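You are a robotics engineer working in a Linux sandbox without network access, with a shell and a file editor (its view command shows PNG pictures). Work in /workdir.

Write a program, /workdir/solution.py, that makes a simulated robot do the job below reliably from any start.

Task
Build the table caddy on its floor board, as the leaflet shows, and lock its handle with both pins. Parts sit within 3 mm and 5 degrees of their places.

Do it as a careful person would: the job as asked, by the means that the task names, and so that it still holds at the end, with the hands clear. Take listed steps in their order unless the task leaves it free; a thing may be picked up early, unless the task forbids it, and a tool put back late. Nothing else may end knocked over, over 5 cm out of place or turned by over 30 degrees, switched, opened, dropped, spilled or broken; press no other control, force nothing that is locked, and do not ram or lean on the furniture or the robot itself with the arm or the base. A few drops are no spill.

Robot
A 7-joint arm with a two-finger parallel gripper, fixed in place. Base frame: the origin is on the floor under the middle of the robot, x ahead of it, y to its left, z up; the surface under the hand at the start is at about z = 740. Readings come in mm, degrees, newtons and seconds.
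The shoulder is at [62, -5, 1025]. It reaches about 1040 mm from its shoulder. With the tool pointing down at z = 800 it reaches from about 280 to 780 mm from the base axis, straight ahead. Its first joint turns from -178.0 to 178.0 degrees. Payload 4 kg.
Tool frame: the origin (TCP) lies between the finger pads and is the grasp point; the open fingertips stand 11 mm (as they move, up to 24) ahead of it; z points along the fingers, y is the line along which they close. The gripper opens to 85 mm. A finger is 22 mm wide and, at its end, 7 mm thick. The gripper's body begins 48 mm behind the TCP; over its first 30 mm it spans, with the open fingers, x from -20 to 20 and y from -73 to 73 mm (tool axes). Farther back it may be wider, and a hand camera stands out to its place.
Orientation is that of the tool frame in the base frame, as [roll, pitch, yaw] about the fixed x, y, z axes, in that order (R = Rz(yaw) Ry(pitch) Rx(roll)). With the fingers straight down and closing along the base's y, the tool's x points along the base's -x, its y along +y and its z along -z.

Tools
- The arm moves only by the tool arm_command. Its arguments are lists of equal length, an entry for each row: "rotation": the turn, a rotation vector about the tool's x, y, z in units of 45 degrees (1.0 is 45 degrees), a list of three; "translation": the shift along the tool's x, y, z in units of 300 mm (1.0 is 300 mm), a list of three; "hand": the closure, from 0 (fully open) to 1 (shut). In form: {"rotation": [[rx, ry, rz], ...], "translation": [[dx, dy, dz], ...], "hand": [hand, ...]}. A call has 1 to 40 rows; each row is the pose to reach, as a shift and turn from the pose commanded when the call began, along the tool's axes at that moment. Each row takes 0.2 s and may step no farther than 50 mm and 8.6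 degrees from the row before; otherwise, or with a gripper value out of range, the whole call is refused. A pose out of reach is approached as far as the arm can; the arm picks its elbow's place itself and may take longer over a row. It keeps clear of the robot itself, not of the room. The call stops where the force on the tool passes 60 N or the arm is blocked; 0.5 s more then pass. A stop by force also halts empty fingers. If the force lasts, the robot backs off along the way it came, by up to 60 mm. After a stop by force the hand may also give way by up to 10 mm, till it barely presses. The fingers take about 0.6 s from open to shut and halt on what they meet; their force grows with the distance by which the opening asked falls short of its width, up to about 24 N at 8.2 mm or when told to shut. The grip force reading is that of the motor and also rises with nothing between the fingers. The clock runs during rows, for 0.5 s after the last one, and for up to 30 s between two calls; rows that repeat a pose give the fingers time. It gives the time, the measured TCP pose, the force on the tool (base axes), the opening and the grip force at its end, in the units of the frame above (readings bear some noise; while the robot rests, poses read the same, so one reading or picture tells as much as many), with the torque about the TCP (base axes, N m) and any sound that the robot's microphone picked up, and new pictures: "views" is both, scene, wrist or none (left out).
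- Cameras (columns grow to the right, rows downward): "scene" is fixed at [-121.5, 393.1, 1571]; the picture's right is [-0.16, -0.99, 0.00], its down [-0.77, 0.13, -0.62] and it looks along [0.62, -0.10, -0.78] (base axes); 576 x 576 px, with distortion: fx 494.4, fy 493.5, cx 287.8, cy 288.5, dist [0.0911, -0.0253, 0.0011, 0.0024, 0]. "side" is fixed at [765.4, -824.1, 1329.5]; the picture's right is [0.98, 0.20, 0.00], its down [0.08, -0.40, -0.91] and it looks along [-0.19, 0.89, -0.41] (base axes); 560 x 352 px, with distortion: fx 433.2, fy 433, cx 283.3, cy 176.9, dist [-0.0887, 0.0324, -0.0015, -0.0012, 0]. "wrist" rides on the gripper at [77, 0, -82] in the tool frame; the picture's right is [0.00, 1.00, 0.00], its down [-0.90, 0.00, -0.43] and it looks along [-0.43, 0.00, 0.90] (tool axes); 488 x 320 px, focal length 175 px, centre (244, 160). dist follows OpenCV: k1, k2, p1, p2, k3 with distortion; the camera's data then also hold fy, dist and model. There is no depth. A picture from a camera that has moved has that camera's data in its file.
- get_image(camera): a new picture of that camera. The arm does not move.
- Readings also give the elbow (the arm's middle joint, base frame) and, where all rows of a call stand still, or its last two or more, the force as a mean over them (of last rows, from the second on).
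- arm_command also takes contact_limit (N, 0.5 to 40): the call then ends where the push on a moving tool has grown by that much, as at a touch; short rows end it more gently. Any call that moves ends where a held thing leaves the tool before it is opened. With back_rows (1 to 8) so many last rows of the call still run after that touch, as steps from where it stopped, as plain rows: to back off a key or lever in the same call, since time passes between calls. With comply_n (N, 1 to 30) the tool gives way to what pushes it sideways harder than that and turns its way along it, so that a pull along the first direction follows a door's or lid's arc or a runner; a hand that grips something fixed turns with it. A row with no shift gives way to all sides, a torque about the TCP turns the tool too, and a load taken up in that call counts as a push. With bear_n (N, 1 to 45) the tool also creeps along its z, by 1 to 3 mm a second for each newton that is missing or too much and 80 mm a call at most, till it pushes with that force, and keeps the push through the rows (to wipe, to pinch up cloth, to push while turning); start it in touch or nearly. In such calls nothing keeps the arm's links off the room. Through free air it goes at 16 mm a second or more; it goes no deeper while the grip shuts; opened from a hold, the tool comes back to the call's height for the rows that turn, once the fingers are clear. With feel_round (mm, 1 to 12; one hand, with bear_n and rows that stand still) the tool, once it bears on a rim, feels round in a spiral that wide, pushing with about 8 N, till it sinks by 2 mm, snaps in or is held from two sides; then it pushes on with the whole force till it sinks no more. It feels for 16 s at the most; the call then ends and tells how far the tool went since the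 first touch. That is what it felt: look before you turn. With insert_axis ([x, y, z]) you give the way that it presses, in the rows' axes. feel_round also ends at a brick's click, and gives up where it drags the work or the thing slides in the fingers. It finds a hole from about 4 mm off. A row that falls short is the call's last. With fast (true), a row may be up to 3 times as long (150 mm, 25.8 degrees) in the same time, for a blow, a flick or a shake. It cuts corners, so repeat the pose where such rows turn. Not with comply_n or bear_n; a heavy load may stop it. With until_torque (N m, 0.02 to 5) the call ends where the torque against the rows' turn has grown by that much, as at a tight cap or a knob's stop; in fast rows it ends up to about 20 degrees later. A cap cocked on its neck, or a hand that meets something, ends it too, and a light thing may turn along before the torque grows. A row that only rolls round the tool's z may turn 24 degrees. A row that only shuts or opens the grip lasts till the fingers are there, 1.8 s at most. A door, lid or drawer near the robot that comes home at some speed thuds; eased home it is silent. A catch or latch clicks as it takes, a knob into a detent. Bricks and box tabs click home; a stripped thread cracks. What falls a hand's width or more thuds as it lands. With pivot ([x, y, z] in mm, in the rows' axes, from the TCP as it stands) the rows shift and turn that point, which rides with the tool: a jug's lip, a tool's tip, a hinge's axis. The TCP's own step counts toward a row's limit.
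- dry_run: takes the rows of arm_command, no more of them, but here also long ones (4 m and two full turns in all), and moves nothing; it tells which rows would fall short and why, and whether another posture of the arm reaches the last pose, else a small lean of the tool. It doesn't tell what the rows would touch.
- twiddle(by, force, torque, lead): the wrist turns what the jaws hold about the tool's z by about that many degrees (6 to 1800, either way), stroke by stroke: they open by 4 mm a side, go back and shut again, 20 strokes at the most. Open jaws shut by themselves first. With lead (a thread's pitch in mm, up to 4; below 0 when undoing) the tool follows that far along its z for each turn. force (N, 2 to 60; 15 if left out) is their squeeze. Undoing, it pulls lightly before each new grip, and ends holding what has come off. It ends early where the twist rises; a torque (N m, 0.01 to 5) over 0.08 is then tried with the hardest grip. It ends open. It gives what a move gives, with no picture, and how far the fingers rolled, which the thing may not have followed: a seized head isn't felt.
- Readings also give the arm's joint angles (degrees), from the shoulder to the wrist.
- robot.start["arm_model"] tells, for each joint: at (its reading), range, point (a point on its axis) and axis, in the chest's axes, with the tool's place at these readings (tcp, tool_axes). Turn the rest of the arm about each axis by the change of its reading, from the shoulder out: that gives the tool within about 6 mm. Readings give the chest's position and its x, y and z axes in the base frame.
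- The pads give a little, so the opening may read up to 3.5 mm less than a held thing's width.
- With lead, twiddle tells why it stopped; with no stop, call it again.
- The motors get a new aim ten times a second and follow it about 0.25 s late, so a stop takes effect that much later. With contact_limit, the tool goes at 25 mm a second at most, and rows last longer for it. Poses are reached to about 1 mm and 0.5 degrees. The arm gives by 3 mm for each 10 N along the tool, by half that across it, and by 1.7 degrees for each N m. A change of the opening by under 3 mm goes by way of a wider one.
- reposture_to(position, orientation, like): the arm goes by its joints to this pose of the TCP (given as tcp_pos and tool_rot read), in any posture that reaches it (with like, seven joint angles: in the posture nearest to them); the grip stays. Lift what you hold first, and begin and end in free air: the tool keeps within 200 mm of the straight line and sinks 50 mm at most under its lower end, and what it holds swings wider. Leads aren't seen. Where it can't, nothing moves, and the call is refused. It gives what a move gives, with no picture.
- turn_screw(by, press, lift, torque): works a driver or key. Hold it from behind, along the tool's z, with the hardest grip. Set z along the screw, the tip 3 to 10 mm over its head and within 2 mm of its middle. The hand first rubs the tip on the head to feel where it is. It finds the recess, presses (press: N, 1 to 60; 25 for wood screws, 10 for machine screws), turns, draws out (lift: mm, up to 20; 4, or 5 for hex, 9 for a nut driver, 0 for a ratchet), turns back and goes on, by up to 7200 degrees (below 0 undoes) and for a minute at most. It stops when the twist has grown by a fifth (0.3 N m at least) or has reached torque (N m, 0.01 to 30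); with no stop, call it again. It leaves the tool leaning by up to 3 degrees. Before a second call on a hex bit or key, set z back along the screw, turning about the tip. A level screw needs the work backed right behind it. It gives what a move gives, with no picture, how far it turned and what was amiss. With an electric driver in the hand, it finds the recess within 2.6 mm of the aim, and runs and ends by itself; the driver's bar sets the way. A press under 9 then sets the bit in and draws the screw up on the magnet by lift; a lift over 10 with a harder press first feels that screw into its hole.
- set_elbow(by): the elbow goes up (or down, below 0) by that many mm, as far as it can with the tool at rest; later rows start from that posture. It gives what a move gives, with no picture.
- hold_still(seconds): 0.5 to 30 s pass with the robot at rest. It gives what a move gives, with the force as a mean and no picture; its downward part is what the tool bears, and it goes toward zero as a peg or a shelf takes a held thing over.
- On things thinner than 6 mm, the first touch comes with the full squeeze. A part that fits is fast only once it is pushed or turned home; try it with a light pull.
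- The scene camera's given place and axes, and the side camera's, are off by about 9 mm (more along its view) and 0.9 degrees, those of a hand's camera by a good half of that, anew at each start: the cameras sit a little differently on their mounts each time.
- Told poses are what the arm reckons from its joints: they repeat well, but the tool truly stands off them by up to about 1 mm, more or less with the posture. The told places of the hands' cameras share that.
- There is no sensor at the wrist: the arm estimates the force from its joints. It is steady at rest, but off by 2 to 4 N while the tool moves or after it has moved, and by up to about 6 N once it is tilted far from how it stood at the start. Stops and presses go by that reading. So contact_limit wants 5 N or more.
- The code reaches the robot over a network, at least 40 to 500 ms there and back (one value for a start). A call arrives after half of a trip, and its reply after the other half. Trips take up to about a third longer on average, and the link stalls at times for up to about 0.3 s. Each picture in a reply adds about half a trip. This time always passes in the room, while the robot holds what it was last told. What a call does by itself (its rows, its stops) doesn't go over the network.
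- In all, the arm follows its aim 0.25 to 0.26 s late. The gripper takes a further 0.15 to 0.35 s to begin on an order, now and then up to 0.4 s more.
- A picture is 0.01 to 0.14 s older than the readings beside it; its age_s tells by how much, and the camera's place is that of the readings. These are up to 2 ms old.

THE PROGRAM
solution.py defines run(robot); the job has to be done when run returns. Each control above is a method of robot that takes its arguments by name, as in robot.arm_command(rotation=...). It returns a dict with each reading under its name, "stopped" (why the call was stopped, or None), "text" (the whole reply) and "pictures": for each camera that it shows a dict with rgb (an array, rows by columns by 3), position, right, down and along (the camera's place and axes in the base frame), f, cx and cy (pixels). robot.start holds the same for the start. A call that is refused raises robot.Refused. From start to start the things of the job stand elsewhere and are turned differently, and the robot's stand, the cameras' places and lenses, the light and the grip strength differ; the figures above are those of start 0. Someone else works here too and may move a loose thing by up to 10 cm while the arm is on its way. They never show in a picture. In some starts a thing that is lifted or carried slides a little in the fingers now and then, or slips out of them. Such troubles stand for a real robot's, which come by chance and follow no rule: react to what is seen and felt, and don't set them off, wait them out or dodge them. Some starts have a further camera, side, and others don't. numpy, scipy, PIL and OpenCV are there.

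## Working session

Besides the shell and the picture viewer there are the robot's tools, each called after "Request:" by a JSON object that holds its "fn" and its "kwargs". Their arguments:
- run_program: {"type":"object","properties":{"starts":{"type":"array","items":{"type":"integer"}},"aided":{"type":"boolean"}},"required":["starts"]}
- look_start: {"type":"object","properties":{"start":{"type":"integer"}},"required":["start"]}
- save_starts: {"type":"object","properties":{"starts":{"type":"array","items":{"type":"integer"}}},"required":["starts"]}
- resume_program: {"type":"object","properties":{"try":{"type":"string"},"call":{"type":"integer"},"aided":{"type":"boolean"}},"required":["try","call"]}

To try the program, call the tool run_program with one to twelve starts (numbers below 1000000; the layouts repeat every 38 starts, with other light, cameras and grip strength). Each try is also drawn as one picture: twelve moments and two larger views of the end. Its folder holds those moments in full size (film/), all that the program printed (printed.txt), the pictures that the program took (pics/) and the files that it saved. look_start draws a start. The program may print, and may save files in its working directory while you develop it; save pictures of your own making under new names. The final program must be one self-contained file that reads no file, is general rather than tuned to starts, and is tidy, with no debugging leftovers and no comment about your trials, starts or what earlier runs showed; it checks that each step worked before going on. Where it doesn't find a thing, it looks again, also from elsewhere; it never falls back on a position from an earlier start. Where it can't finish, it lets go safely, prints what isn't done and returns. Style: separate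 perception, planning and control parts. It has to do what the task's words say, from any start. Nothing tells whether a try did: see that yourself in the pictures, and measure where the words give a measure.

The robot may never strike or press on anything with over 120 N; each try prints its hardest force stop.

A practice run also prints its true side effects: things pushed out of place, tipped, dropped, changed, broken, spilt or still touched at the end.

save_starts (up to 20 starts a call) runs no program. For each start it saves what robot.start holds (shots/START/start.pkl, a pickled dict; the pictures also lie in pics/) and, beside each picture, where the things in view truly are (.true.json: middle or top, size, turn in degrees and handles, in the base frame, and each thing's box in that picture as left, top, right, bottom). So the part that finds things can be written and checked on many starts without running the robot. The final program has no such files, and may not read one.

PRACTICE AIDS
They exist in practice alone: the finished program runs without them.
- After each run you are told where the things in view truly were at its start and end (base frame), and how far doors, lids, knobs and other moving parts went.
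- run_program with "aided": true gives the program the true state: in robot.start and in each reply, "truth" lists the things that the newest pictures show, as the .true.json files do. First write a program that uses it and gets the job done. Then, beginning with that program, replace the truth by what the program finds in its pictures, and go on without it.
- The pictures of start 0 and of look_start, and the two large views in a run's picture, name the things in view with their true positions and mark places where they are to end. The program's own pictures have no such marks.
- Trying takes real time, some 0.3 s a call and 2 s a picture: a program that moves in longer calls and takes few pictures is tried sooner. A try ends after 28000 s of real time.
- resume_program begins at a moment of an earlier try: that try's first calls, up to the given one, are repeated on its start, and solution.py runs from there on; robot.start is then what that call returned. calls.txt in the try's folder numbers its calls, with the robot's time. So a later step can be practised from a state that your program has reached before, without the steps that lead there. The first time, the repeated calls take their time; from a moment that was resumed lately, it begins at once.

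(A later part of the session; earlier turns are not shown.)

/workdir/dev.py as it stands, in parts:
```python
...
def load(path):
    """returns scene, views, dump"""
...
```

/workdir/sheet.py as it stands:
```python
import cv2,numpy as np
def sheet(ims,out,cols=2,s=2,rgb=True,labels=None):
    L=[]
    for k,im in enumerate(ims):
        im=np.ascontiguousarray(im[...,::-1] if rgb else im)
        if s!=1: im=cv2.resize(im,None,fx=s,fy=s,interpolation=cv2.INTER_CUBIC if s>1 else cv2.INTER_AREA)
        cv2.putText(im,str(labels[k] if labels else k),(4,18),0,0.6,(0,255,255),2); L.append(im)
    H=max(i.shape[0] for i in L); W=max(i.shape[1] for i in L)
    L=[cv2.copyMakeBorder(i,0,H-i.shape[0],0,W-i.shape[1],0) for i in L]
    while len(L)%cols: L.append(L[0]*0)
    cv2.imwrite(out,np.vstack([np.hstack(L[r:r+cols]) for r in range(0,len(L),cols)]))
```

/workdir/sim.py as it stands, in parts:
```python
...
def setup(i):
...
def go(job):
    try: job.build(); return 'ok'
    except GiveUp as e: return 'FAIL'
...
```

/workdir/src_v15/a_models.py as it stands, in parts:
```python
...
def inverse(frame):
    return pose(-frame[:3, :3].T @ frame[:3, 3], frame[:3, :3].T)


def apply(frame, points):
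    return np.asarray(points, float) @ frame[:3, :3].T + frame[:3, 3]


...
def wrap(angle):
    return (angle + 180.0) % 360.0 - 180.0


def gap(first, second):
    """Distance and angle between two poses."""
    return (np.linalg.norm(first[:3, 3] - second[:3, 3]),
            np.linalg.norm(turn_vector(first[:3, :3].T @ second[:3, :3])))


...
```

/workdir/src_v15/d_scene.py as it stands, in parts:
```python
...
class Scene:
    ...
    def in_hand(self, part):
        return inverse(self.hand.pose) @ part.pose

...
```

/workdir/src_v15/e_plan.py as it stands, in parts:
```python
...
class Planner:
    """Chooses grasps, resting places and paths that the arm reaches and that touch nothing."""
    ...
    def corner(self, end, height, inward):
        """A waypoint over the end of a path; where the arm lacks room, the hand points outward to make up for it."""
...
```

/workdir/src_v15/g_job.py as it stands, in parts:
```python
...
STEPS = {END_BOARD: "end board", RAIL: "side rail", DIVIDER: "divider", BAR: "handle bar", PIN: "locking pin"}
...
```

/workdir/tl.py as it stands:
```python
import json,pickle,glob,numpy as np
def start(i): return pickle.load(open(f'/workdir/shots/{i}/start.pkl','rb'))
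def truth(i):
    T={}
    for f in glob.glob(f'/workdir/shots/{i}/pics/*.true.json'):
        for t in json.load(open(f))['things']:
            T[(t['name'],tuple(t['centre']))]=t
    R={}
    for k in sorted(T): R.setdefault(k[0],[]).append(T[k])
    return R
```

View /workdir/v/tl2.jpg

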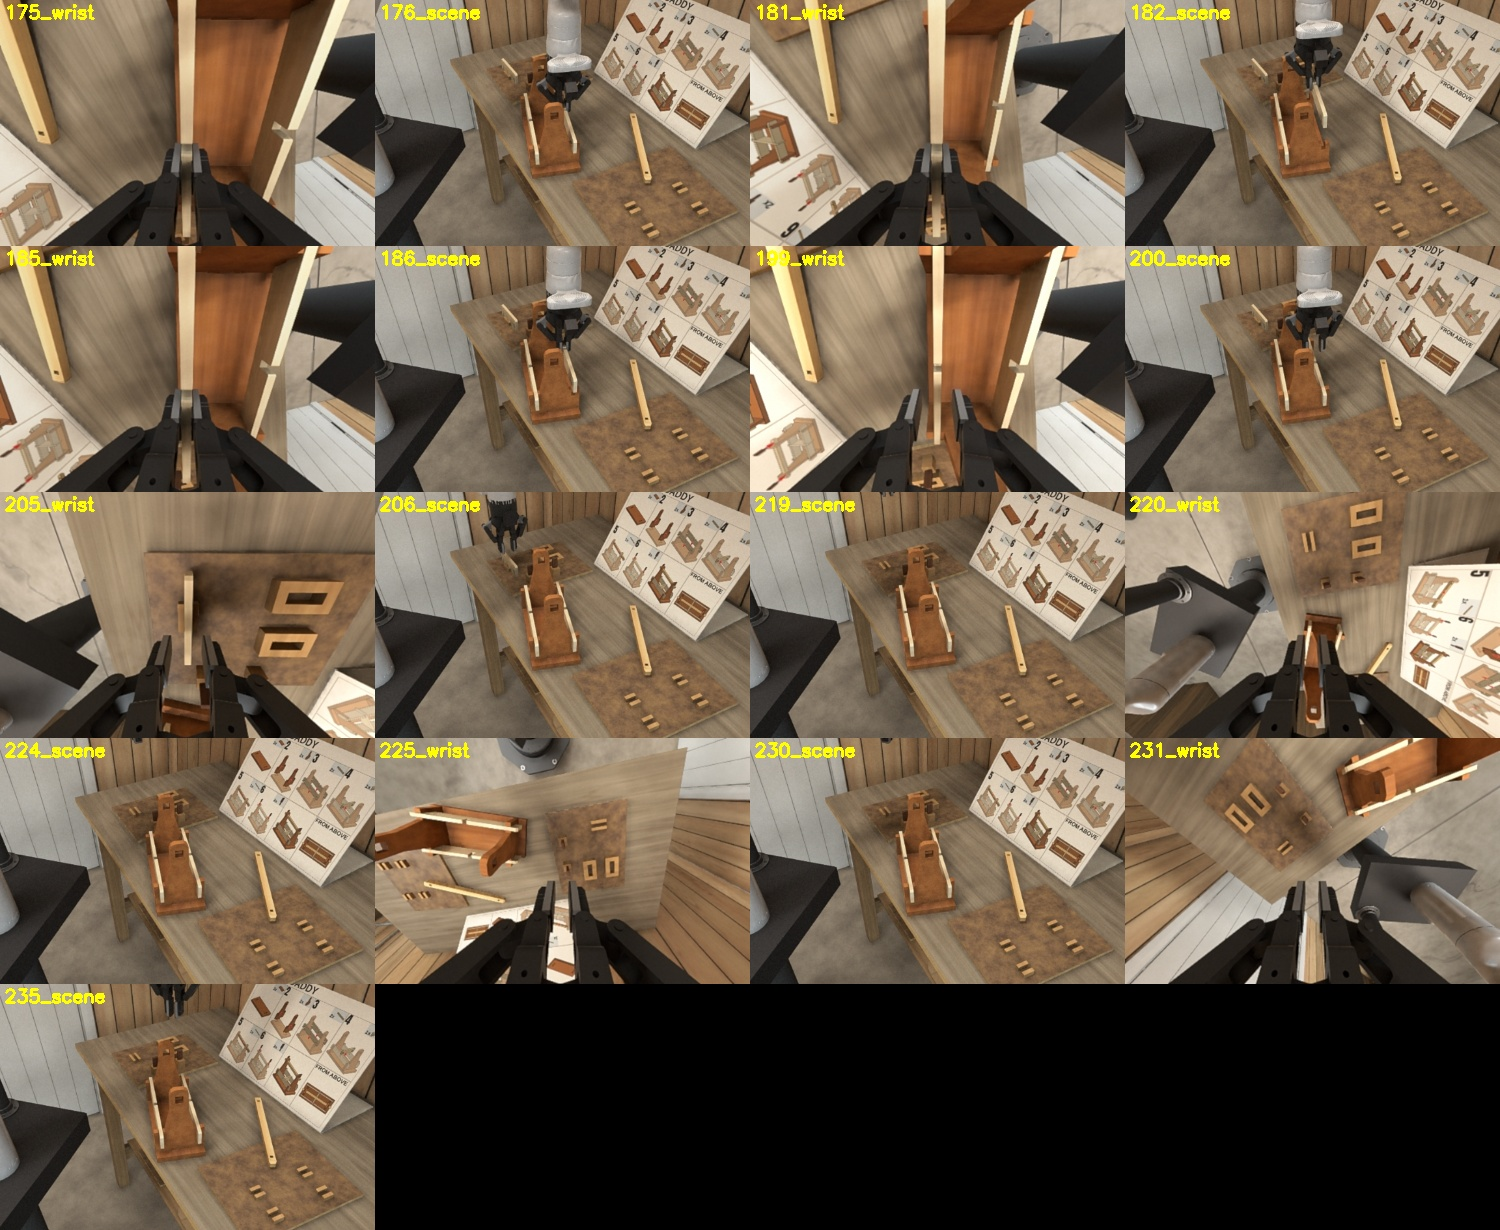

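View /workdir/runs/053_start734/film.png

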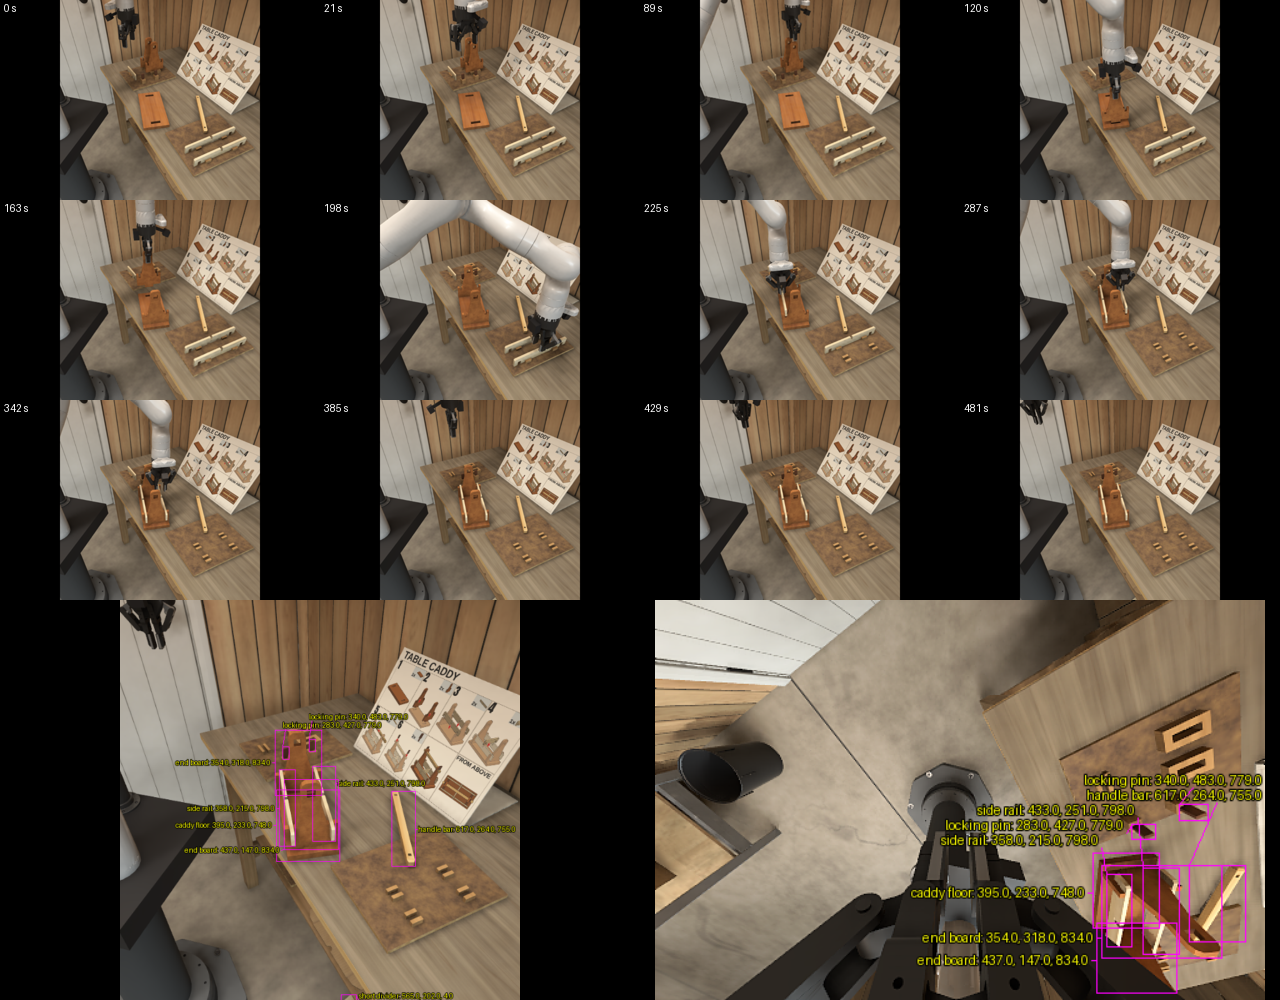

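```bash
cd /workdir && grep -n "def route" -A62 src/e_plan.py; grep -n "TABLE_TOP" src/*.py
```

```text
510:    def route(self, start, goal, width, part=None, roll=None):
511-        """A free path between two tool poses, with `part` in the hand if given; None if there is none.
512-
513-        Wide margins go before plain ways.
514-        """
515-        obstacles, movers = self.obstacles(part), [(hand_boxes(width), 0.0)]
516-        if part:
517-            movers += [(part.shape.boxes.moved(self.scene.in_hand(part)), sag) for sag in (0.0, SAG)]
518-
519-        @functools.cache
520-        def paths(winding):
521-            first, last, found = tool_coordinates(start), tool_coordinates(goal), []
522-            for waypoints in self.winding_ways(first, last) if winding else self.plain_ways(first, last, bool(part)):
523-                lengths = np.linalg.norm(np.diff(waypoints[:, :3], axis=0), axis=1)
524-                found.append(smooth_path(waypoints, np.clip(lengths / 4, 10, LOADED_STEP if part else EMPTY_STEP)))
525-            return [path for path in found if self.reach.follows(start, path, roll)]
526-
527-        at_start = self.reach.forearm_boxes(start[None]).clearance(obstacles) - 1
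528-        for (margin, count), winding in itertools.product(((20, 3), (6, 2), (0, 2)), (False, True)):
529-            for path in paths(winding):
530-                clear = (keeps_clear(boxes, sag, start, path, obstacles, margin) for boxes, sag in movers[:count])
531-                forearm = self.reach.forearm_boxes(path[::2]).clearance(obstacles)
532-                if forearm > (margin / 2 if margin else min(at_start, 0)) and all(clear):
533-                    return path
534-        return None
535-
536-    def corner(self, end, height, inward):
537-        """A waypoint over the end of a path; where the arm lacks room, the hand points outward to make up for it."""
538-        outward = unit(end[:2] - self.reach.shoulder[:2])
539-        choices = [np.r_[end[:2] - inward * outward, height, end[3:5] + lean * outward[::-1] * (1, -1), end[5]]
540-                   for lean in (0, 8, 16, 24, 32)]
541-        tools, fixtures = tool_poses(choices), self.fixtures()
542-        spare = self.reach.length - np.linalg.norm(self.reach.joints(tools)[0] - self.reach.shoulder, axis=1)
543-        fits = (length > 12 and self.reach.forearm_boxes(tool[None]).clearance(fixtures) > 12
544-                for tool, length in zip(tools, spare))
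545-        return next(itertools.compress(choices, fits), choices[0])
546-
547-    def plain_ways(self, first, last, loaded):
548-        """Waypoints between two tool poses: straight, or lifted and drawn in toward the robot; the lowest first.
549-
550-        A loaded hand goes rather up than toward the table's edge.
551-        """
552-        detours = [(0, 0), *itertools.product((25, 50, 80, 110, 140, 180, 220, 270, 320), (0, 50, 120))]
553-        for lift, inward in sorted(detours, key=lambda detour: detour[0] + (3.0 if loaded else 1.2) * detour[1]):
554-            height = max(min(first[2], last[2]) + lift, first[2], last[2])
555-            waypoints = np.array([first, *(self.corner(end, height, inward) for end in (first, last) if lift), last])
556-            for extra in (0, -360, 360):
557-                waypoints[len(waypoints) // 2:, 5] = first[5] + wrap(last[5] - first[5]) + extra
558-                yield waypoints
559-
560-    def winding_ways(self, first, last):
561-        """Waypoints scattered about the straight way, the shortest way first."""
562-        random, ways = np.random.default_rng(0), []
563-        for extra in random.choice((0, 0, -360, 360), 600):
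564-            last[5] = first[5] + wrap(last[5] - first[5]) + extra
565-            shares = np.sort(random.uniform(-0.3, 1.3, (2, 3)).clip(0, 1), axis=0)[:, [0, 0, 0, 1, 1, 2]]
566-            scatter = random.normal(size=(2, 6)) * (80, 80, 0, 6, 6, 0) * random.uniform(0.3, 1.5)
567-            vias = first + shares * (last - first) + scatter
568-            vias[:, 2] += random.uniform(0, 200) + random.uniform(0, 40, 2)
569-            if self.reach.posture(tool_poses(vias))[0].min() > 0:
570-                ways.append(np.array([first, *vias, last]))
571-        return sorted(ways, key=lambda way: np.linalg.norm(np.diff(way, axis=0), axis=1).sum())[:200]
src/a_models.py:333:TABLE_TOP = Boxes.span((-600, 600), (-400, 250), (-1, 1))
src/d_scene.py:362:        over_table = self.leaflet not in self.placed or TABLE_TOP.distance_to(place * (1, 1, 0))[0] < 30
```

```bash
cd /workdir && cat sim.py | head -70; cat dev.py | head -40; grep -l "nowhere to be seen\|on the floor" runs/0[2-5]*/printed.txt | tr '\n' ' '
```

```text
"""Kinematic dry run of the job logic."""
from dev import *
import sys
class R:
    class Refused(Exception): pass
    def __init__(s,i): s.start=start(i)
LEAF=pickle.load(open('v/leaf.pkl','rb'))
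def setup(i):
    job=Job(R(i)); sc=job.scene; B=true_bodies(i); t=truth(i)
    sc.floor.put(B['floor'].pose); 
    for k in KITS: sc.kits[k].put(B[k].pose)
    if 'bar' in B: sc.bar.put(B['bar'].pose)
    else: return None
    L=LEAF[i]; mid=apply(L,LEAFLET.middle)[:2] if i!=21 else (560,534)
    sc.leaflet.put(flat(*mid,741,-45)@pose((0,-72,0)))
    sc.placed|={sc.floor,sc.leaflet,sc.bar,*sc.kits.values()}
    arm=job.arm; job.log=[]; job.minroom=99
    def follow(path,**k):
        path=np.array(list(path)); rooms,rolls=job.reach.judge(np.concatenate([arm.pose[None],path])); rolls=np.unwrap(rolls,period=360)
        arm.joints=list(arm.joints); arm.joints[6]+=rolls[-1]-rolls[0]; arm.pose=arm.hand.local=path[-1]; job.minroom=min(job.minroom,rooms.min()); return True
    arm.follow=follow
    def set_opening(w): arm.width=w if w else job.want
    arm.set_opening=set_opening
    arm.pose=arm.hand.local=job.lookout(sc.floor.middle(),1000,60); arm.joints=[0]*6+[job.reach.judge(arm.pose[None])[1][0]]
    job.look=lambda *a:[]; job.check_on=lambda *a,**k:None; job.measure_hold=lambda *a:Hold(True,False,False); job.raise_elbow=lambda:None; job.inspect=lambda:None
    sc.follow_up=lambda *a,**k:True; sc.follow_drag=lambda *a:0.0; sc.follow_hold=lambda *a,**k:(True,0); job.seek=lambda *a:None
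    def push_in(st,off): follow([job.carrying(st.pose)]); return 0
    job.push_in=push_in
    take=job.take
    def tk(part,g): job.want=g.width; take(part,g)
    job.take=tk
    lg=job.let_go
    def let_go(st):
        g=job.grasp; job.log.append(f"{job.held.name[:1]}{'' if st.parent in (sc.floor,sc.bar) else '>'+(st.parent.name[0] if st.parent else 'T')}:w{g.width:.0f}t{np.degrees(np.arccos(min(1,-(st.pose@g.tool)[2,2]))):.0f}"+(str(np.round(apply(g.tool,Z*fingertip(g.width))[1:]).astype(int).tolist()).replace(' ','') if job.held.shape is PIN else '')); lg(st)
    job.let_go=let_go
    def tinit(s,*a): Exception.__init__(s,*a); job.log.append('!!'+str(a[0])[:25])
    Trouble.__init__=tinit
    return job
def go(job):
    try: job.build(); return 'ok'
    except GiveUp as e: return 'FAIL'
if __name__=='__main__':
    for i in eval(sys.argv[1]):
        t=time.time(); job=setup(i)
        if job is None: print(i,'no truth'); continue
        r=go(job); print(i,r,f'room {job.minroom:.0f} {time.time()-t:.0f}s',' '.join(x for x in job.log if not x.endswith('t0') or '>' in x),flush=True)
import glob,pickle,sys,time
exec(''.join(open(f).read() for f in sorted(glob.glob('/workdir/src/[a-z]_*.py'))))
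from tl import start,truth
from sheet import sheet
np.set_printoptions(suppress=True,precision=2,linewidth=170)
CAM_IN_TOOL=None
def tool_of(r): return pose(r['tcp_pos'],Rotation.from_euler('xyz',r['tool_rot'],degrees=True).as_matrix())
def overlay(view,bodies,everything=None,s=3,crop=None,meas=False):
    im=cv2.resize(view.rgb,None,fx=s,fy=s,interpolation=cv2.INTER_CUBIC)
    S=EdgeSamples(view,bodies,solids_of(everything or bodies))
    if S.count:
        off,con=S.measure(1.5)
        for p,o,c in zip(S.pixels,off,con):
            q=(p+0.5)*s-0.5
            cv2.circle(im,(int(round(q[0]*16)),int(round(q[1]*16))),10,(0,255,0) if abs(o)<0.6 and c>0.04 else (255,0,255),-1,cv2.LINE_AA,4)
        if crop=='auto':
            lo=np.maximum(S.pixels.min(0)-12,0).astype(int); hi=(S.pixels.max(0)+12).astype(int); crop=(lo[0],lo[1],hi[0],hi[1])
    if crop is not None and crop!='auto': im=im[crop[1]*s:crop[3]*s,crop[0]*s:crop[2]*s]
    return im
def p6(T): return np.r_[T[:3,3],turn_vector(T[:3,:3])]
def true_bodies(i):
    t=truth(i); B={}
    f=t['caddy floor'][0]; B['floor']=Body('floor',FLOOR,flat(*f['centre'][:2],756,f['yaw']))
    e=t['end board']; d=t['short divider'][0]; mid=np.mean([x['centre'] for x in e],0); 
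    for yaw in (d['yaw'],d['yaw']+180):
        K=flat(*d['centre'][:2],749,yaw)@flat(30,85,0)
        if np.linalg.norm(apply(K,(-27.5,45,0))[:2]-mid[:2])<30: B['end kit']=Body('end kit',END_KIT,K)
    r=t['side rail']; mid=np.mean([x['centre'] for x in r],0); yaw=wrap(2*(r[0]['yaw']-90+45))/2-45
    B['rail kit']=Body('rail kit',RAIL_KIT,flat(*mid[:2],749,yaw)@flat(-44,0,0))
    for n,(sh,k,loc) in PARTS.items(): B[n]=Body(n,sh,loc.copy(),B[k])
    if 'handle bar' in t:
        b=t['handle bar'][0]; B['bar']=Body('bar',BAR,flat(*b['centre'],b['yaw']))
    return B

def load(path):
    """returns scene, views, dump"""
    d=pickle.load(open(path,'rb')); st=d['state']
    hand=Body('hand',None); sc=Scene({'pictures':st['mounts']},hand); sc.usual={k:tuple(v) for k,v in st['usual'].items()}
    B={b.name:b for b in [sc.hand,sc.grip,sc.floor,sc.leaflet,*sc.kits.values(),*sc.parts.values()]}
    for n,(loc,par,pl) in st['bodies'].items():
runs/027_start315/printed.txt runs/027_start317/printed.txt runs/027_start321/printed.txt runs/028_start330/printed.txt runs/028_start331/printed.txt runs/029_start500/printed.txt runs/029_start511/printed.txt runs/043_start604/printed.txt runs/053_start734/printed.txt 
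```

```bash
cd /workdir && export OMP_NUM_THREADS=1 OPENBLAS_NUM_THREADS=1 && cat > t82.py <<'EOF'
from sim import *
import sim
mode=sys.argv[1]
def new_ways(self, first, last, loaded):
    far = loaded and np.linalg.norm(last[:2]-first[:2])>120
    detours = [(0, 0), *itertools.product((25, 50, 80, 110, 140, 180, 220, 270, 320), (0, 50, 120)+((-60,-120) if far else ()))]
    w=float(sys.argv[3]) if len(sys.argv)>3 else 0.2
    for lift, inward in sorted(detours, key=lambda d: d[0] + ((3.0 if loaded else 1.2) * d[1] if d[1]>=0 else -w*d[1])):
        height = max(min(first[2], last[2]) + lift, first[2], last[2])
        waypoints = np.array([first, *(self.corner(end, height, inward) for end in (first, last) if lift), last])
        for extra in (0, -360, 360):
            waypoints[len(waypoints) // 2:, 5] = first[5] + wrap(last[5] - first[5]) + extra
            yield waypoints
if mode=='new': Planner.plain_ways=new_ways
out=collections.defaultdict(list); t0=time.time()
for i in eval(sys.argv[2]):
    job=setup(i)
    if job is None: continue
    route=job.planner.route
    def rt(start,goal,width,part=None,roll=None,job=job,route=route):
        p=route(start,goal,width,part,roll)
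        if part and p is not None and gap(start,goal)[0]>120:
            P=np.concatenate([start[None],np.array(p)]); m=np.array([apply(T@job.scene.in_hand(part),part.shape.middle) for T in P])
            d=apply(inverse(job.scene.leaflet.pose),m)[:,1]+400; h=m[:,2]-740
            r=np.exp(-np.maximum(d,0)/(0.3*h)); out[STEPS[part.shape]].append((r.mean(),r.sum(),h.max(),d.min(),len(p)))
        return p
    job.planner.route=rt
    r=go(job)
    if r!='ok' or any('!!' in x for x in job.log): print(i,r,[x for x in job.log if '!!' in x])
for k,v in out.items(): print(mode,k,len(v),np.round(np.mean(v,0),3).tolist())
print(time.time()-t0)
EOF
(timeout 280 python t82.py old "range(0,38,3)" > o1.txt 2>&1 &) ; timeout 280 python t82.py new "range(0,38,3)" -0.3 > o2.txt 2>&1; sleep 3; cat o1.txt o2.txt
```

```text
old end board 26 [0.107, 3.525, 256.107, 139.441, 31.808]
old side rail 26 [0.079, 2.255, 239.833, 155.864, 25.038]
old divider 13 [0.12, 3.216, 198.077, 90.919, 27.769]
old handle bar 13 [0.289, 8.545, 221.046, 40.115, 29.154]
old locking pin 26 [0.147, 4.407, 256.895, 123.443, 24.654]
105.96719145774841
new end board 26 [0.038, 1.133, 221.674, 148.351, 32.077]
new side rail 26 [0.053, 1.459, 214.656, 155.864, 25.308]
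new divider 13 [0.056, 1.577, 176.961, 96.704, 28.538]
new handle bar 13 [0.277, 8.163, 206.154, 40.123, 29.077]
new locking pin 26 [0.064, 2.048, 256.98, 134.669, 28.385]
110.28459000587463
```

```bash
cd /workdir && cmp solution.py solution_clean_v15.py && cat > chk.py <<'EOF'
import numpy as np,sys
# floor x y yaw | end, rail, end, rail, divider, bar, pin, pin: x y yaw
W=[(95,0,90),(0,42,0),(95,0,90),(0,42,0),(0,0,90),(0,0,0),(106,0,0),(106,0,0)]
for l in sys.stdin:
    n,*v=map(float,l.split()); v=np.reshape(v,(-1,3)); a=np.radians(v[0,2])
    e=v[1,:2]-v[3,:2]; a2=np.arctan2(e[1],e[0]); a+=np.clip((a2-a+np.pi/2)%np.pi-np.pi/2,-np.radians(.5),np.radians(.5))
    R=np.array([[np.cos(a),np.sin(a)],[-np.sin(a),np.cos(a)]])
    d=[np.linalg.norm(np.abs(R@(p[:2]-v[0,:2]))-w[:2]) for p,w in zip(v[1:],W)]
    t=[abs((p[2]-v[0,2]-w[2]+90)%180-90) for p,w in zip(v[1:],W)]
    print(int(n),'worst mm %.1f'%max(d),'worst deg %.0f'%max(t))
EOF
python chk.py <<'EOF'
735 249 382 -154 334 424 -64 267 345 26 163 340 -64 230 420 26 249 383 116 249 382 -154 154 336 -154 343 428 26
736 379 406 16 288 380 -74 368 446 16 471 431 -74 391 365 -164 379 406 -74 379 406 16 481 434 15 278 377 -163
737 499 484 38 425 425 128 525 451 38 574 542 -52 473 517 38 499 484 128 500 485 -142 418 419 -142 583 550 -142
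738 381 509 -111 415 598 -21 421 494 69 348 420 159 342 524 69 382 509 159 382 509 -111 344 410 69 419 608 -111
739 500 387 69 534 476 -21 460 402 69 466 299 159 539 372 69 500 387 -21 499 387 69 537 486 69 462 288 69
740 412 403 -52 353 478 38 445 429 128 470 328 38 378 377 128 412 403 -142 411 404 -52 476 320 128 346 487 128
741 390 404 -55 336 483 35 424 429 125 444 327 -145 355 381 125 390 405 34 390 405 -55 450 319 125 330 493 -55
742 413 440 -138 342 377 -48 385 471 42 484 503 131 441 409 42 413 440 -49 413 440 -139 493 510 42 334 370 41
743 415 359 3 320 354 -87 412 401 3 509 365 -87 417 317 -177 414 359 -87 416 359 4 521 366 4 310 352 3
744 299 427 -53 356 351 37 266 403 127 243 504 37 333 453 127 299 427 37 299 427 -53 236 512 -53 362 342 127
745 427 360 -163 518 388 107 439 320 17 336 332 107 415 400 17 427 360 107 427 360 17 326 329 18 528 391 17
EOF
```

```text
735 worst mm 1.4 worst deg 0
736 worst mm 1.2 worst deg 1
737 worst mm 2.4 worst deg 0
738 worst mm 1.0 worst deg 0
739 worst mm 1.0 worst deg 0
740 worst mm 1.4 worst deg 0
741 worst mm 2.2 worst deg 1
742 worst mm 0.8 worst deg 1
743 worst mm 1.2 worst deg 1
744 worst mm 1.2 worst deg 0
745 worst mm 0.4 worst deg 1
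```

Request:
{"fn": "run_program", "kwargs": {"starts": [746,747,749,750,751,752,753,754,755,756,757,758]}}

```text
start 746: the program ran to its end; ended at 695 s after 488 calls; force stops 0; side effects: none; picture: runs/054_start746/film.png
truly, at the start (base frame, mm): caddy floor middle [427.0, 460.0, 748.0], turned 42.0 degrees; end board middle [195.0, 652.0, 845.0], turned 43.0 degrees; side rail middle [666.0, 195.0, 767.0], turned 32.0 degrees; end board middle [240.0, 604.0, 845.0], turned 43.0 degrees; side rail middle [697.0, 146.0, 767.0], turned 32.0 degrees; short divider middle [121.0, 541.0, 767.0], turned -47.0 degrees; handle bar middle [545.0, 278.0, 756.0], turned -112.0 degrees; locking pin middle [208.0, 485.0, 779.0], turned -47.0 degrees; locking pin middle [266.0, 540.0, 779.0], turned -47.0 degrees; parts board middle [204.0, 577.0, 757.0], turned -47.0 degrees
truly, at the end (base frame, mm): caddy floor middle [433.0, 466.0, 748.0], turned 42.0 degrees; end board middle [503.0, 529.0, 834.0], turned -48.0 degrees; side rail middle [460.0, 435.0, 798.0], turned 42.0 degrees; end board middle [362.0, 403.0, 834.0], turned 132.0 degrees; side rail middle [404.0, 497.0, 798.0], turned 42.0 degrees; short divider middle [432.0, 466.0, 798.0], turned 132.0 degrees; handle bar middle [432.0, 465.0, 901.0], turned -138.0 degrees; locking pin middle [511.0, 536.0, 913.0], turned 42.0 degrees; locking pin middle [353.0, 395.0, 913.0], turned -138.0 degrees; caddy leaflet middle [650.0, 616.0, 873.0], turned -44.0 degrees; parts board middle [204.0, 578.0, 757.0], turned -47.0 degrees
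The caddy is built and its handle is locked with both pins.

start 747: the program ran to its end; ended at 613 s after 396 calls; force stops 0; side effects: none; picture: runs/054_start747/film.png
truly, at the start (base frame, mm): caddy floor middle [361.0, 413.0, 748.0], turned 44.0 degrees; end board middle [201.0, 616.0, 845.0], turned 35.0 degrees; side rail middle [635.0, 102.0, 767.0], turned 28.0 degrees; end board middle [238.0, 563.0, 845.0], turned 35.0 degrees; side rail middle [662.0, 51.0, 767.0], turned 28.0 degrees; short divider middle [111.0, 518.0, 767.0], turned -55.0 degrees; handle bar middle [433.0, 269.0, 748.0], turned 66.0 degrees; locking pin middle [189.0, 450.0, 779.0], turned -55.0 degrees; locking pin middle [255.0, 495.0, 779.0], turned -55.0 degrees; parts board middle [198.0, 541.0, 757.0], turned -55.0 degrees
truly, at the end (base frame, mm): caddy floor middle [361.0, 413.0, 748.0], turned 44.0 degrees; end board middle [430.0, 479.0, 834.0], turned 134.0 degrees; side rail middle [390.0, 383.0, 798.0], turned 44.0 degrees; end board middle [292.0, 348.0, 834.0], turned 134.0 degrees; side rail middle [332.0, 444.0, 798.0], turned 44.0 degrees; short divider middle [360.0, 414.0, 798.0], turned 134.0 degrees; handle bar middle [360.0, 414.0, 901.0], turned 44.0 degrees; locking pin middle [284.0, 341.0, 913.0], turned -136.0 degrees; locking pin middle [436.0, 487.0, 913.0], turned 44.0 degrees; parts board middle [198.0, 541.0, 757.0], turned -55.0 degrees; caddy leaflet middle [668.0, 519.0, 873.0], turned -48.0 degrees
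The caddy is built and its handle is locked with both pins.

start 749: the program ran to its end; ended at 808 s after 445 calls; force stops 0; side effects: none; picture: runs/054_start749/film.png
truly, at the start (base frame, mm): caddy floor middle [344.0, 467.0, 748.0], turned 57.0 degrees; end board middle [207.0, 707.0, 845.0], turned 47.0 degrees; side rail middle [616.0, 206.0, 767.0], turned 27.0 degrees; end board middle [254.0, 662.0, 845.0], turned 47.0 degrees; side rail middle [642.0, 154.0, 767.0], turned 27.0 degrees; short divider middle [140.0, 591.0, 767.0], turned -43.0 degrees; handle bar middle [511.0, 250.0, 757.0], turned -135.0 degrees; locking pin middle [230.0, 541.0, 779.0], turned -43.0 degrees; locking pin middle [285.0, 600.0, 779.0], turned -43.0 degrees; parts board middle [609.0, 219.0, 750.0], turned -63.0 degrees
truly, at the end (base frame, mm): caddy floor middle [344.0, 467.0, 748.0], turned 57.0 degrees; end board middle [293.0, 387.0, 834.0], turned -33.0 degrees; side rail middle [309.0, 490.0, 798.0], turned 57.0 degrees; end board middle [395.0, 546.0, 834.0], turned 147.0 degrees; side rail middle [379.0, 444.0, 798.0], turned 57.0 degrees; short divider middle [344.0, 467.0, 798.0], turned -33.0 degrees; handle bar middle [344.0, 466.0, 901.0], turned -122.0 degrees; locking pin middle [400.0, 556.0, 913.0], turned 58.0 degrees; locking pin middle [287.0, 377.0, 913.0], turned -123.0 degrees; parts board middle [220.0, 632.0, 757.0], turned -43.0 degrees; caddy leaflet middle [656.0, 594.0, 873.0], turned -46.0 degrees
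The caddy is built and its handle is locked with both pins.

start 750: the program ran to its end; ended at 598 s after 395 calls; force stops 0; side effects: none; picture: runs/054_start750/film.png
truly, at the start (base frame, mm): caddy floor middle [337.0, 343.0, 748.0], turned -38.0 degrees; end board middle [160.0, 679.0, 845.0], turned 65.0 degrees; side rail middle [637.0, 207.0, 767.0], turned 47.0 degrees; end board middle [219.0, 651.0, 845.0], turned 65.0 degrees; side rail middle [679.0, 168.0, 767.0], turned 47.0 degrees; short divider middle [132.0, 549.0, 767.0], turned -25.0 degrees; handle bar middle [585.0, 255.0, 757.0], turned 47.0 degrees; locking pin middle [233.0, 529.0, 779.0], turned -25.0 degrees; locking pin middle [267.0, 601.0, 779.0], turned -25.0 degrees; parts board middle [626.0, 218.0, 750.0], turned -43.0 degrees
truly, at the end (base frame, mm): caddy floor middle [337.0, 344.0, 748.0], turned -38.0 degrees; end board middle [412.0, 286.0, 834.0], turned 52.0 degrees; side rail middle [312.0, 312.0, 798.0], turned -38.0 degrees; end board middle [263.0, 403.0, 834.0], turned 52.0 degrees; side rail middle [364.0, 378.0, 798.0], turned -38.0 degrees; short divider middle [338.0, 345.0, 798.0], turned 52.0 degrees; handle bar middle [338.0, 344.0, 901.0], turned 142.0 degrees; locking pin middle [255.0, 409.0, 913.0], turned 142.0 degrees; locking pin middle [421.0, 279.0, 913.0], turned -38.0 degrees; caddy leaflet middle [613.0, 585.0, 873.0], turned -45.0 degrees; parts board middle [195.0, 612.0, 757.0], turned -25.0 degrees; parts board middle [626.0, 217.0, 750.0], turned -43.0 degrees
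The caddy is built and its handle is locked with both pins.

start 751: the program ran to its end; ended at 544 s after 383 calls; force stops 0; side effects: none; picture: runs/054_start751/film.png
truly, at the start (base frame, mm): caddy floor middle [435.0, 451.0, 748.0], turned -133.0 degrees; end board middle [202.0, 691.0, 845.0], turned 69.0 degrees; side rail middle [688.0, 211.0, 767.0], turned 47.0 degrees; end board middle [263.0, 667.0, 845.0], turned 69.0 degrees; side rail middle [731.0, 171.0, 767.0], turned 47.0 degrees; short divider middle [182.0, 559.0, 767.0], turned -21.0 degrees; handle bar middle [637.0, 259.0, 757.0], turned 47.0 degrees; locking pin middle [285.0, 546.0, 779.0], turned -21.0 degrees; locking pin middle [314.0, 620.0, 779.0], turned -21.0 degrees; parts board middle [241.0, 627.0, 757.0], turned -21.0 degrees
truly, at the end (base frame, mm): caddy floor middle [436.0, 452.0, 748.0], turned -132.0 degrees; end board middle [372.0, 382.0, 834.0], turned -42.0 degrees; side rail middle [405.0, 481.0, 798.0], turned 48.0 degrees; end board middle [500.0, 523.0, 834.0], turned 138.0 degrees; side rail middle [467.0, 424.0, 798.0], turned 48.0 degrees; short divider middle [436.0, 452.0, 798.0], turned -42.0 degrees; handle bar middle [437.0, 453.0, 901.0], turned 48.0 degrees; locking pin middle [507.0, 532.0, 913.0], turned 48.0 degrees; locking pin middle [366.0, 375.0, 913.0], turned 48.0 degrees; caddy leaflet middle [648.0, 620.0, 873.0], turned -45.0 degrees; parts board middle [242.0, 627.0, 757.0], turned -21.0 degrees; parts board middle [677.0, 221.0, 750.0], turned -43.0 degrees
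The caddy is built and its handle is locked with both pins.

start 752: the program ran to its end; ended at 690 s after 442 calls; force stops 0; side effects: none; picture: runs/054_start752/film.png
truly, at the start (base frame, mm): caddy floor middle [305.0, 308.0, 748.0], turned -51.0 degrees; end board middle [115.0, 663.0, 845.0], turned 72.0 degrees; side rail middle [578.0, 210.0, 767.0], turned 45.0 degrees; end board middle [177.0, 644.0, 845.0], turned 72.0 degrees; side rail middle [619.0, 169.0, 767.0], turned 45.0 degrees; short divider middle [104.0, 531.0, 767.0], turned -18.0 degrees; handle bar middle [446.0, 397.0, 753.0], turned 153.0 degrees; locking pin middle [207.0, 524.0, 779.0], turned -18.0 degrees; locking pin middle [232.0, 600.0, 779.0], turned -18.0 degrees; parts board middle [567.0, 221.0, 750.0], turned -45.0 degrees
truly, at the end (base frame, mm): caddy floor middle [298.0, 321.0, 748.0], turned -51.0 degrees; end board middle [238.0, 395.0, 834.0], turned 39.0 degrees; side rail middle [331.0, 348.0, 798.0], turned -51.0 degrees; end board middle [358.0, 248.0, 834.0], turned 39.0 degrees; side rail middle [266.0, 295.0, 798.0], turned -51.0 degrees; short divider middle [298.0, 322.0, 798.0], turned -141.0 degrees; handle bar middle [299.0, 321.0, 901.0], turned 129.0 degrees; locking pin middle [366.0, 239.0, 913.0], turned 129.0 degrees; locking pin middle [232.0, 403.0, 913.0], turned 129.0 degrees; parts board middle [567.0, 221.0, 750.0], turned -45.0 degrees; parts board middle [159.0, 603.0, 757.0], turned -18.0 degrees
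The caddy is built and its handle is locked with both pins.

start 753: the program ran to its end; ended at 663 s after 420 calls; force stops 0; side effects: none; picture: runs/054_start753/film.png
truly, at the start (base frame, mm): caddy floor middle [519.0, 400.0, 748.0], turned 68.0 degrees; end board middle [321.0, 693.0, 845.0], turned 39.0 degrees; side rail middle [700.0, 156.0, 767.0], turned 41.0 degrees; end board middle [362.0, 642.0, 845.0], turned 39.0 degrees; side rail middle [738.0, 112.0, 767.0], turned 41.0 degrees; short divider middle [239.0, 588.0, 767.0], turned -51.0 degrees; handle bar middle [620.0, 234.0, 757.0], turned 26.0 degrees; locking pin middle [321.0, 526.0, 779.0], turned -51.0 degrees; locking pin middle [383.0, 576.0, 779.0], turned -51.0 degrees; parts board middle [690.0, 167.0, 750.0], turned -49.0 degrees
truly, at the end (base frame, mm): caddy floor middle [520.0, 399.0, 748.0], turned 68.0 degrees; end board middle [556.0, 487.0, 834.0], turned -22.0 degrees; side rail middle [559.0, 383.0, 798.0], turned -112.0 degrees; end board middle [485.0, 311.0, 834.0], turned -22.0 degrees; side rail middle [481.0, 415.0, 798.0], turned 68.0 degrees; short divider middle [520.0, 399.0, 798.0], turned 158.0 degrees; handle bar middle [521.0, 399.0, 901.0], turned 68.0 degrees; locking pin middle [561.0, 497.0, 913.0], turned 68.0 degrees; locking pin middle [480.0, 302.0, 913.0], turned -113.0 degrees; caddy leaflet middle [743.0, 575.0, 873.0], turned -46.0 degrees; parts board middle [690.0, 167.0, 750.0], turned -49.0 degrees; parts board middle [324.0, 618.0, 757.0], turned -51.0 degrees
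The caddy is built and its handle is locked with both pins.

start 754: the program ran to its end; ended at 778 s after 462 calls; force stops 0; side effects: none; picture: runs/054_start754/film.png
truly, at the start (base frame, mm): caddy floor middle [519.0, 349.0, 748.0], turned 32.0 degrees; end board middle [343.0, 642.0, 845.0], turned 32.0 degrees; side rail middle [713.0, 149.0, 767.0], turned 46.0 degrees; end board middle [378.0, 587.0, 845.0], turned 32.0 degrees; side rail middle [754.0, 109.0, 767.0], turned 46.0 degrees; short divider middle [249.0, 548.0, 767.0], turned -58.0 degrees; handle bar middle [681.0, 269.0, 757.0], turned 71.0 degrees; locking pin middle [323.0, 477.0, 779.0], turned -58.0 degrees; locking pin middle [391.0, 519.0, 779.0], turned -58.0 degrees
truly, at the end (base frame, mm): caddy floor middle [519.0, 348.0, 748.0], turned 32.0 degrees; end board middle [439.0, 297.0, 834.0], turned 122.0 degrees; side rail middle [497.0, 384.0, 798.0], turned 32.0 degrees; end board middle [599.0, 399.0, 834.0], turned -58.0 degrees; side rail middle [542.0, 313.0, 798.0], turned 32.0 degrees; short divider middle [519.0, 348.0, 798.0], turned -58.0 degrees; handle bar middle [520.0, 348.0, 901.0], turned 32.0 degrees; locking pin middle [431.0, 292.0, 913.0], turned -148.0 degrees; locking pin middle [609.0, 405.0, 913.0], turned 31.0 degrees; caddy leaflet middle [732.0, 591.0, 873.0], turned -47.0 degrees; parts board middle [702.0, 159.0, 750.0], turned -44.0 degrees; parts board middle [337.0, 568.0, 757.0], turned -58.0 degrees
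The caddy is built and its handle is locked with both pins.

start 755: the program ran to its end; ended at 697 s after 434 calls; force stops 0; side effects: none; picture: runs/054_start755/film.png
truly, at the start (base frame, mm): caddy floor middle [560.0, 458.0, 748.0], turned 118.0 degrees; end board middle [286.0, 675.0, 845.0], turned 45.0 degrees; side rail middle [718.0, 226.0, 767.0], turned 42.0 degrees; end board middle [332.0, 629.0, 845.0], turned 45.0 degrees; side rail middle [757.0, 183.0, 767.0], turned 42.0 degrees; short divider middle [215.0, 562.0, 767.0], turned -45.0 degrees; handle bar middle [431.0, 361.0, 748.0], turned 129.0 degrees; locking pin middle [304.0, 509.0, 779.0], turned -45.0 degrees; locking pin middle [360.0, 565.0, 779.0], turned -45.0 degrees; parts board middle [708.0, 237.0, 750.0], turned -48.0 degrees
truly, at the end (base frame, mm): caddy floor middle [560.0, 458.0, 748.0], turned 118.0 degrees; end board middle [515.0, 542.0, 834.0], turned 28.0 degrees; side rail middle [522.0, 438.0, 798.0], turned 118.0 degrees; end board middle [604.0, 374.0, 834.0], turned 28.0 degrees; side rail middle [597.0, 477.0, 798.0], turned 118.0 degrees; short divider middle [560.0, 457.0, 798.0], turned -152.0 degrees; handle bar middle [559.0, 458.0, 901.0], turned -62.0 degrees; locking pin middle [509.0, 551.0, 913.0], turned 118.0 degrees; locking pin middle [609.0, 365.0, 913.0], turned -63.0 degrees; caddy leaflet middle [720.0, 611.0, 873.0], turned -44.0 degrees; parts board middle [708.0, 237.0, 750.0], turned -48.0 degrees; parts board middle [296.0, 601.0, 757.0], turned -45.0 degrees
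The caddy is built and its handle is locked with both pins.

start 756: the program ran to its end; ended at 754 s after 478 calls; force stops 0; side effects: none; picture: runs/054_start756/film.png
truly, at the start (base frame, mm): caddy floor middle [440.0, 415.0, 748.0], turned 53.0 degrees; end board middle [200.0, 684.0, 845.0], turned 61.0 degrees; side rail middle [588.0, 227.0, 767.0], turned 31.0 degrees; end board middle [257.0, 653.0, 845.0], turned 61.0 degrees; side rail middle [618.0, 177.0, 767.0], turned 31.0 degrees; short divider middle [165.0, 555.0, 767.0], turned -29.0 degrees; handle bar middle [780.0, 113.0, 748.0], turned -156.0 degrees; locking pin middle [264.0, 529.0, 779.0], turned -29.0 degrees; locking pin middle [303.0, 600.0, 779.0], turned -29.0 degrees; parts board middle [580.0, 240.0, 750.0], turned -59.0 degrees
truly, at the end (base frame, mm): caddy floor middle [440.0, 414.0, 748.0], turned 53.0 degrees; end board middle [497.0, 490.0, 834.0], turned -37.0 degrees; side rail middle [473.0, 389.0, 798.0], turned 53.0 degrees; end board middle [382.0, 339.0, 834.0], turned -37.0 degrees; side rail middle [406.0, 440.0, 798.0], turned 53.0 degrees; short divider middle [439.0, 414.0, 798.0], turned 143.0 degrees; handle bar middle [440.0, 415.0, 901.0], turned -127.0 degrees; locking pin middle [376.0, 331.0, 913.0], turned -127.0 degrees; locking pin middle [503.0, 500.0, 913.0], turned 53.0 degrees; caddy leaflet middle [661.0, 594.0, 873.0], turned -46.0 degrees; parts board middle [580.0, 240.0, 750.0], turned -59.0 degrees; parts board middle [231.0, 614.0, 757.0], turned -29.0 degrees
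The caddy is built and its handle is locked with both pins.

start 757: the program ran to its end; ended at 586 s after 404 calls; force stops 0; side effects: none; picture: runs/054_start757/film.png
truly, at the start (base frame, mm): caddy floor middle [390.0, 383.0, 748.0], turned -150.0 degrees; end board middle [146.0, 614.0, 845.0], turned 42.0 degrees; side rail middle [606.0, 117.0, 767.0], turned 38.0 degrees; end board middle [190.0, 566.0, 845.0], turned 42.0 degrees; side rail middle [642.0, 71.0, 767.0], turned 38.0 degrees; short divider middle [70.0, 505.0, 767.0], turned -48.0 degrees; handle bar middle [598.0, 195.0, 757.0], turned -135.0 degrees; locking pin middle [156.0, 448.0, 779.0], turned -48.0 degrees; locking pin middle [215.0, 501.0, 779.0], turned -48.0 degrees; parts board middle [597.0, 129.0, 750.0], turned -52.0 degrees
truly, at the end (base frame, mm): caddy floor middle [391.0, 383.0, 748.0], turned -149.0 degrees; end board middle [472.0, 432.0, 834.0], turned 121.0 degrees; side rail middle [412.0, 347.0, 798.0], turned 31.0 degrees; end board middle [309.0, 334.0, 834.0], turned 121.0 degrees; side rail middle [369.0, 419.0, 798.0], turned 31.0 degrees; short divider middle [390.0, 383.0, 798.0], turned 121.0 degrees; handle bar middle [392.0, 383.0, 901.0], turned 31.0 degrees; locking pin middle [301.0, 329.0, 913.0], turned 31.0 degrees; locking pin middle [482.0, 437.0, 913.0], turned 31.0 degrees; caddy leaflet middle [577.0, 549.0, 873.0], turned -45.0 degrees; parts board middle [153.0, 540.0, 757.0], turned -48.0 degrees; parts board middle [597.0, 129.0, 750.0], turned -52.0 degrees
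The caddy is built and its handle is locked with both pins.

start 758: the program ran to its end; ended at 793 s after 428 calls; force stops 0; side effects: none; picture: runs/054_start758/film.png
truly, at the start (base frame, mm): caddy floor middle [471.0, 404.0, 748.0], turned 129.0 degrees; end board middle [208.0, 633.0, 845.0], turned 53.0 degrees; side rail middle [638.0, 120.0, 767.0], turned 63.0 degrees; end board middle [260.0, 594.0, 845.0], turned 53.0 degrees; side rail middle [689.0, 94.0, 767.0], turned 63.0 degrees; short divider middle [154.0, 511.0, 767.0], turned -37.0 degrees; handle bar middle [546.0, 194.0, 757.0], turned -130.0 degrees; locking pin middle [249.0, 471.0, 779.0], turned -37.0 degrees; locking pin middle [297.0, 535.0, 779.0], turned -37.0 degrees; parts board middle [624.0, 127.0, 750.0], turned -27.0 degrees
truly, at the end (base frame, mm): caddy floor middle [471.0, 405.0, 748.0], turned 130.0 degrees; end board middle [531.0, 332.0, 834.0], turned 40.0 degrees; side rail middle [503.0, 432.0, 798.0], turned -50.0 degrees; end board middle [410.0, 478.0, 834.0], turned 40.0 degrees; side rail middle [438.0, 378.0, 798.0], turned -50.0 degrees; short divider middle [471.0, 405.0, 798.0], turned 40.0 degrees; handle bar middle [472.0, 404.0, 901.0], turned -50.0 degrees; locking pin middle [404.0, 486.0, 913.0], turned -50.0 degrees; locking pin middle [539.0, 323.0, 913.0], turned 130.0 degrees; caddy leaflet middle [655.0, 512.0, 873.0], turned -46.0 degrees; parts board middle [229.0, 562.0, 757.0], turned -37.0 degrees; parts board middle [624.0, 127.0, 750.0], turned -27.0 degrees
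The caddy is built and its handle is locked with both pins.
```

```bash
cd /workdir && cmp solution.py solution_clean_v15.py && cmp solution.py runs/054_start758/solution.py && python chk.py <<'EOF'
746 433 466 42 503 529 -48 460 435 42 362 403 132 404 497 42 432 466 132 432 465 -138 511 536 42 353 395 -138
747 361 413 44 430 479 134 390 383 44 292 348 134 332 444 44 360 414 134 360 414 44 284 341 -136 436 487 44
749 344 467 57 293 387 -33 309 490 57 395 546 147 379 444 57 344 467 -33 344 466 -122 400 556 58 287 377 -123
750 337 344 -38 412 286 52 312 312 -38 263 403 52 364 378 -38 338 345 52 338 344 142 255 409 142 421 279 -38
751 436 452 -132 372 382 -42 405 481 48 500 523 138 467 424 48 436 452 -42 437 453 48 507 532 48 366 375 48
752 298 321 -51 238 395 39 331 348 -51 358 248 39 266 295 -51 298 322 -141 299 321 129 366 239 129 232 403 129
753 520 399 68 556 487 -22 559 383 -112 485 311 -22 481 415 68 520 399 158 521 399 68 561 497 68 480 302 -113
754 519 348 32 439 297 122 497 384 32 599 399 -58 542 313 32 519 348 -58 520 348 32 431 292 -148 609 405 31
755 560 458 118 515 542 28 522 438 118 604 374 28 597 477 118 560 457 -152 559 458 -62 509 551 118 609 365 -63
756 440 414 53 497 490 -37 473 389 53 382 339 -37 406 440 53 439 414 143 440 415 -127 376 331 -127 503 500 53
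757 391 383 -149 472 432 121 412 347 31 309 334 121 369 419 31 390 383 121 392 383 31 301 329 31 482 437 31
758 471 405 130 531 332 40 503 432 -50 410 478 40 438 378 -50 471 405 40 472 404 -50 404 486 -50 539 323 130
EOF
python - <<'EOF'
import glob,json,cv2,numpy as np
from sheet import sheet
ims=[];lab=[]
for d in sorted(glob.glob('runs/05[34]_start*')):
    if d.endswith('734'): continue
    W=sorted((int(f.split('/')[-1].split('_')[0]),f) for f in glob.glob(d+'/pics/*_wrist.json'))
    hi=[(n,f,k) for k,(n,f) in enumerate(W) if n>40 and json.load(open(f))['position'][2]>1105 and json.load(open(f))['along'][2]>-0.93]
    last=W[-1][0]; pairs=[(a,b) for a,b in zip(hi,hi[1:]) if b[2]==a[2]+1 and b[0]<last-8]
    seen=-99;out=[]
    for a,b in pairs:
        if a[0]-seen>25:
            out.append(a[0]); k=min(b[2]+1,len(W)-1)
            ims+= [cv2.imread(b[1][:-4]+'png'),cv2.imread(W[k][1][:-4]+'png')]; lab+=[f'{d[-3:]} {b[0]}',f'{d[-3:]} {W[k][0]}']
        seen=b[0]
    print(d[-3:],last,out)
sheet(ims[:36],'v/tl2.jpg',cols=6,s=0.52,rgb=False,labels=lab)
EOF
```

```text
746 worst mm 1.4 worst deg 0
747 worst mm 2.1 worst deg 0
749 worst mm 1.3 worst deg 1
750 worst mm 1.4 worst deg 0
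751 worst mm 1.9 worst deg 0
752 worst mm 1.0 worst deg 0
753 worst mm 1.4 worst deg 1
754 worst mm 1.7 worst deg 1
755 worst mm 1.5 worst deg 1
756 worst mm 2.1 worst deg 0
757 worst mm 1.0 worst deg 0
758 worst mm 1.4 worst deg 0
735 430 []
736 421 []
737 401 []
738 457 [162]
739 436 []
740 457 []
741 453 []
742 448 [400]
743 416 []
744 563 [212]
745 411 []
746 511 [374]
747 420 []
749 469 [421]
750 422 []
751 406 []
752 467 []
753 446 [398]
754 486 [438]
755 460 [362]
756 505 [416, 452]
757 426 []
758 454 []
```

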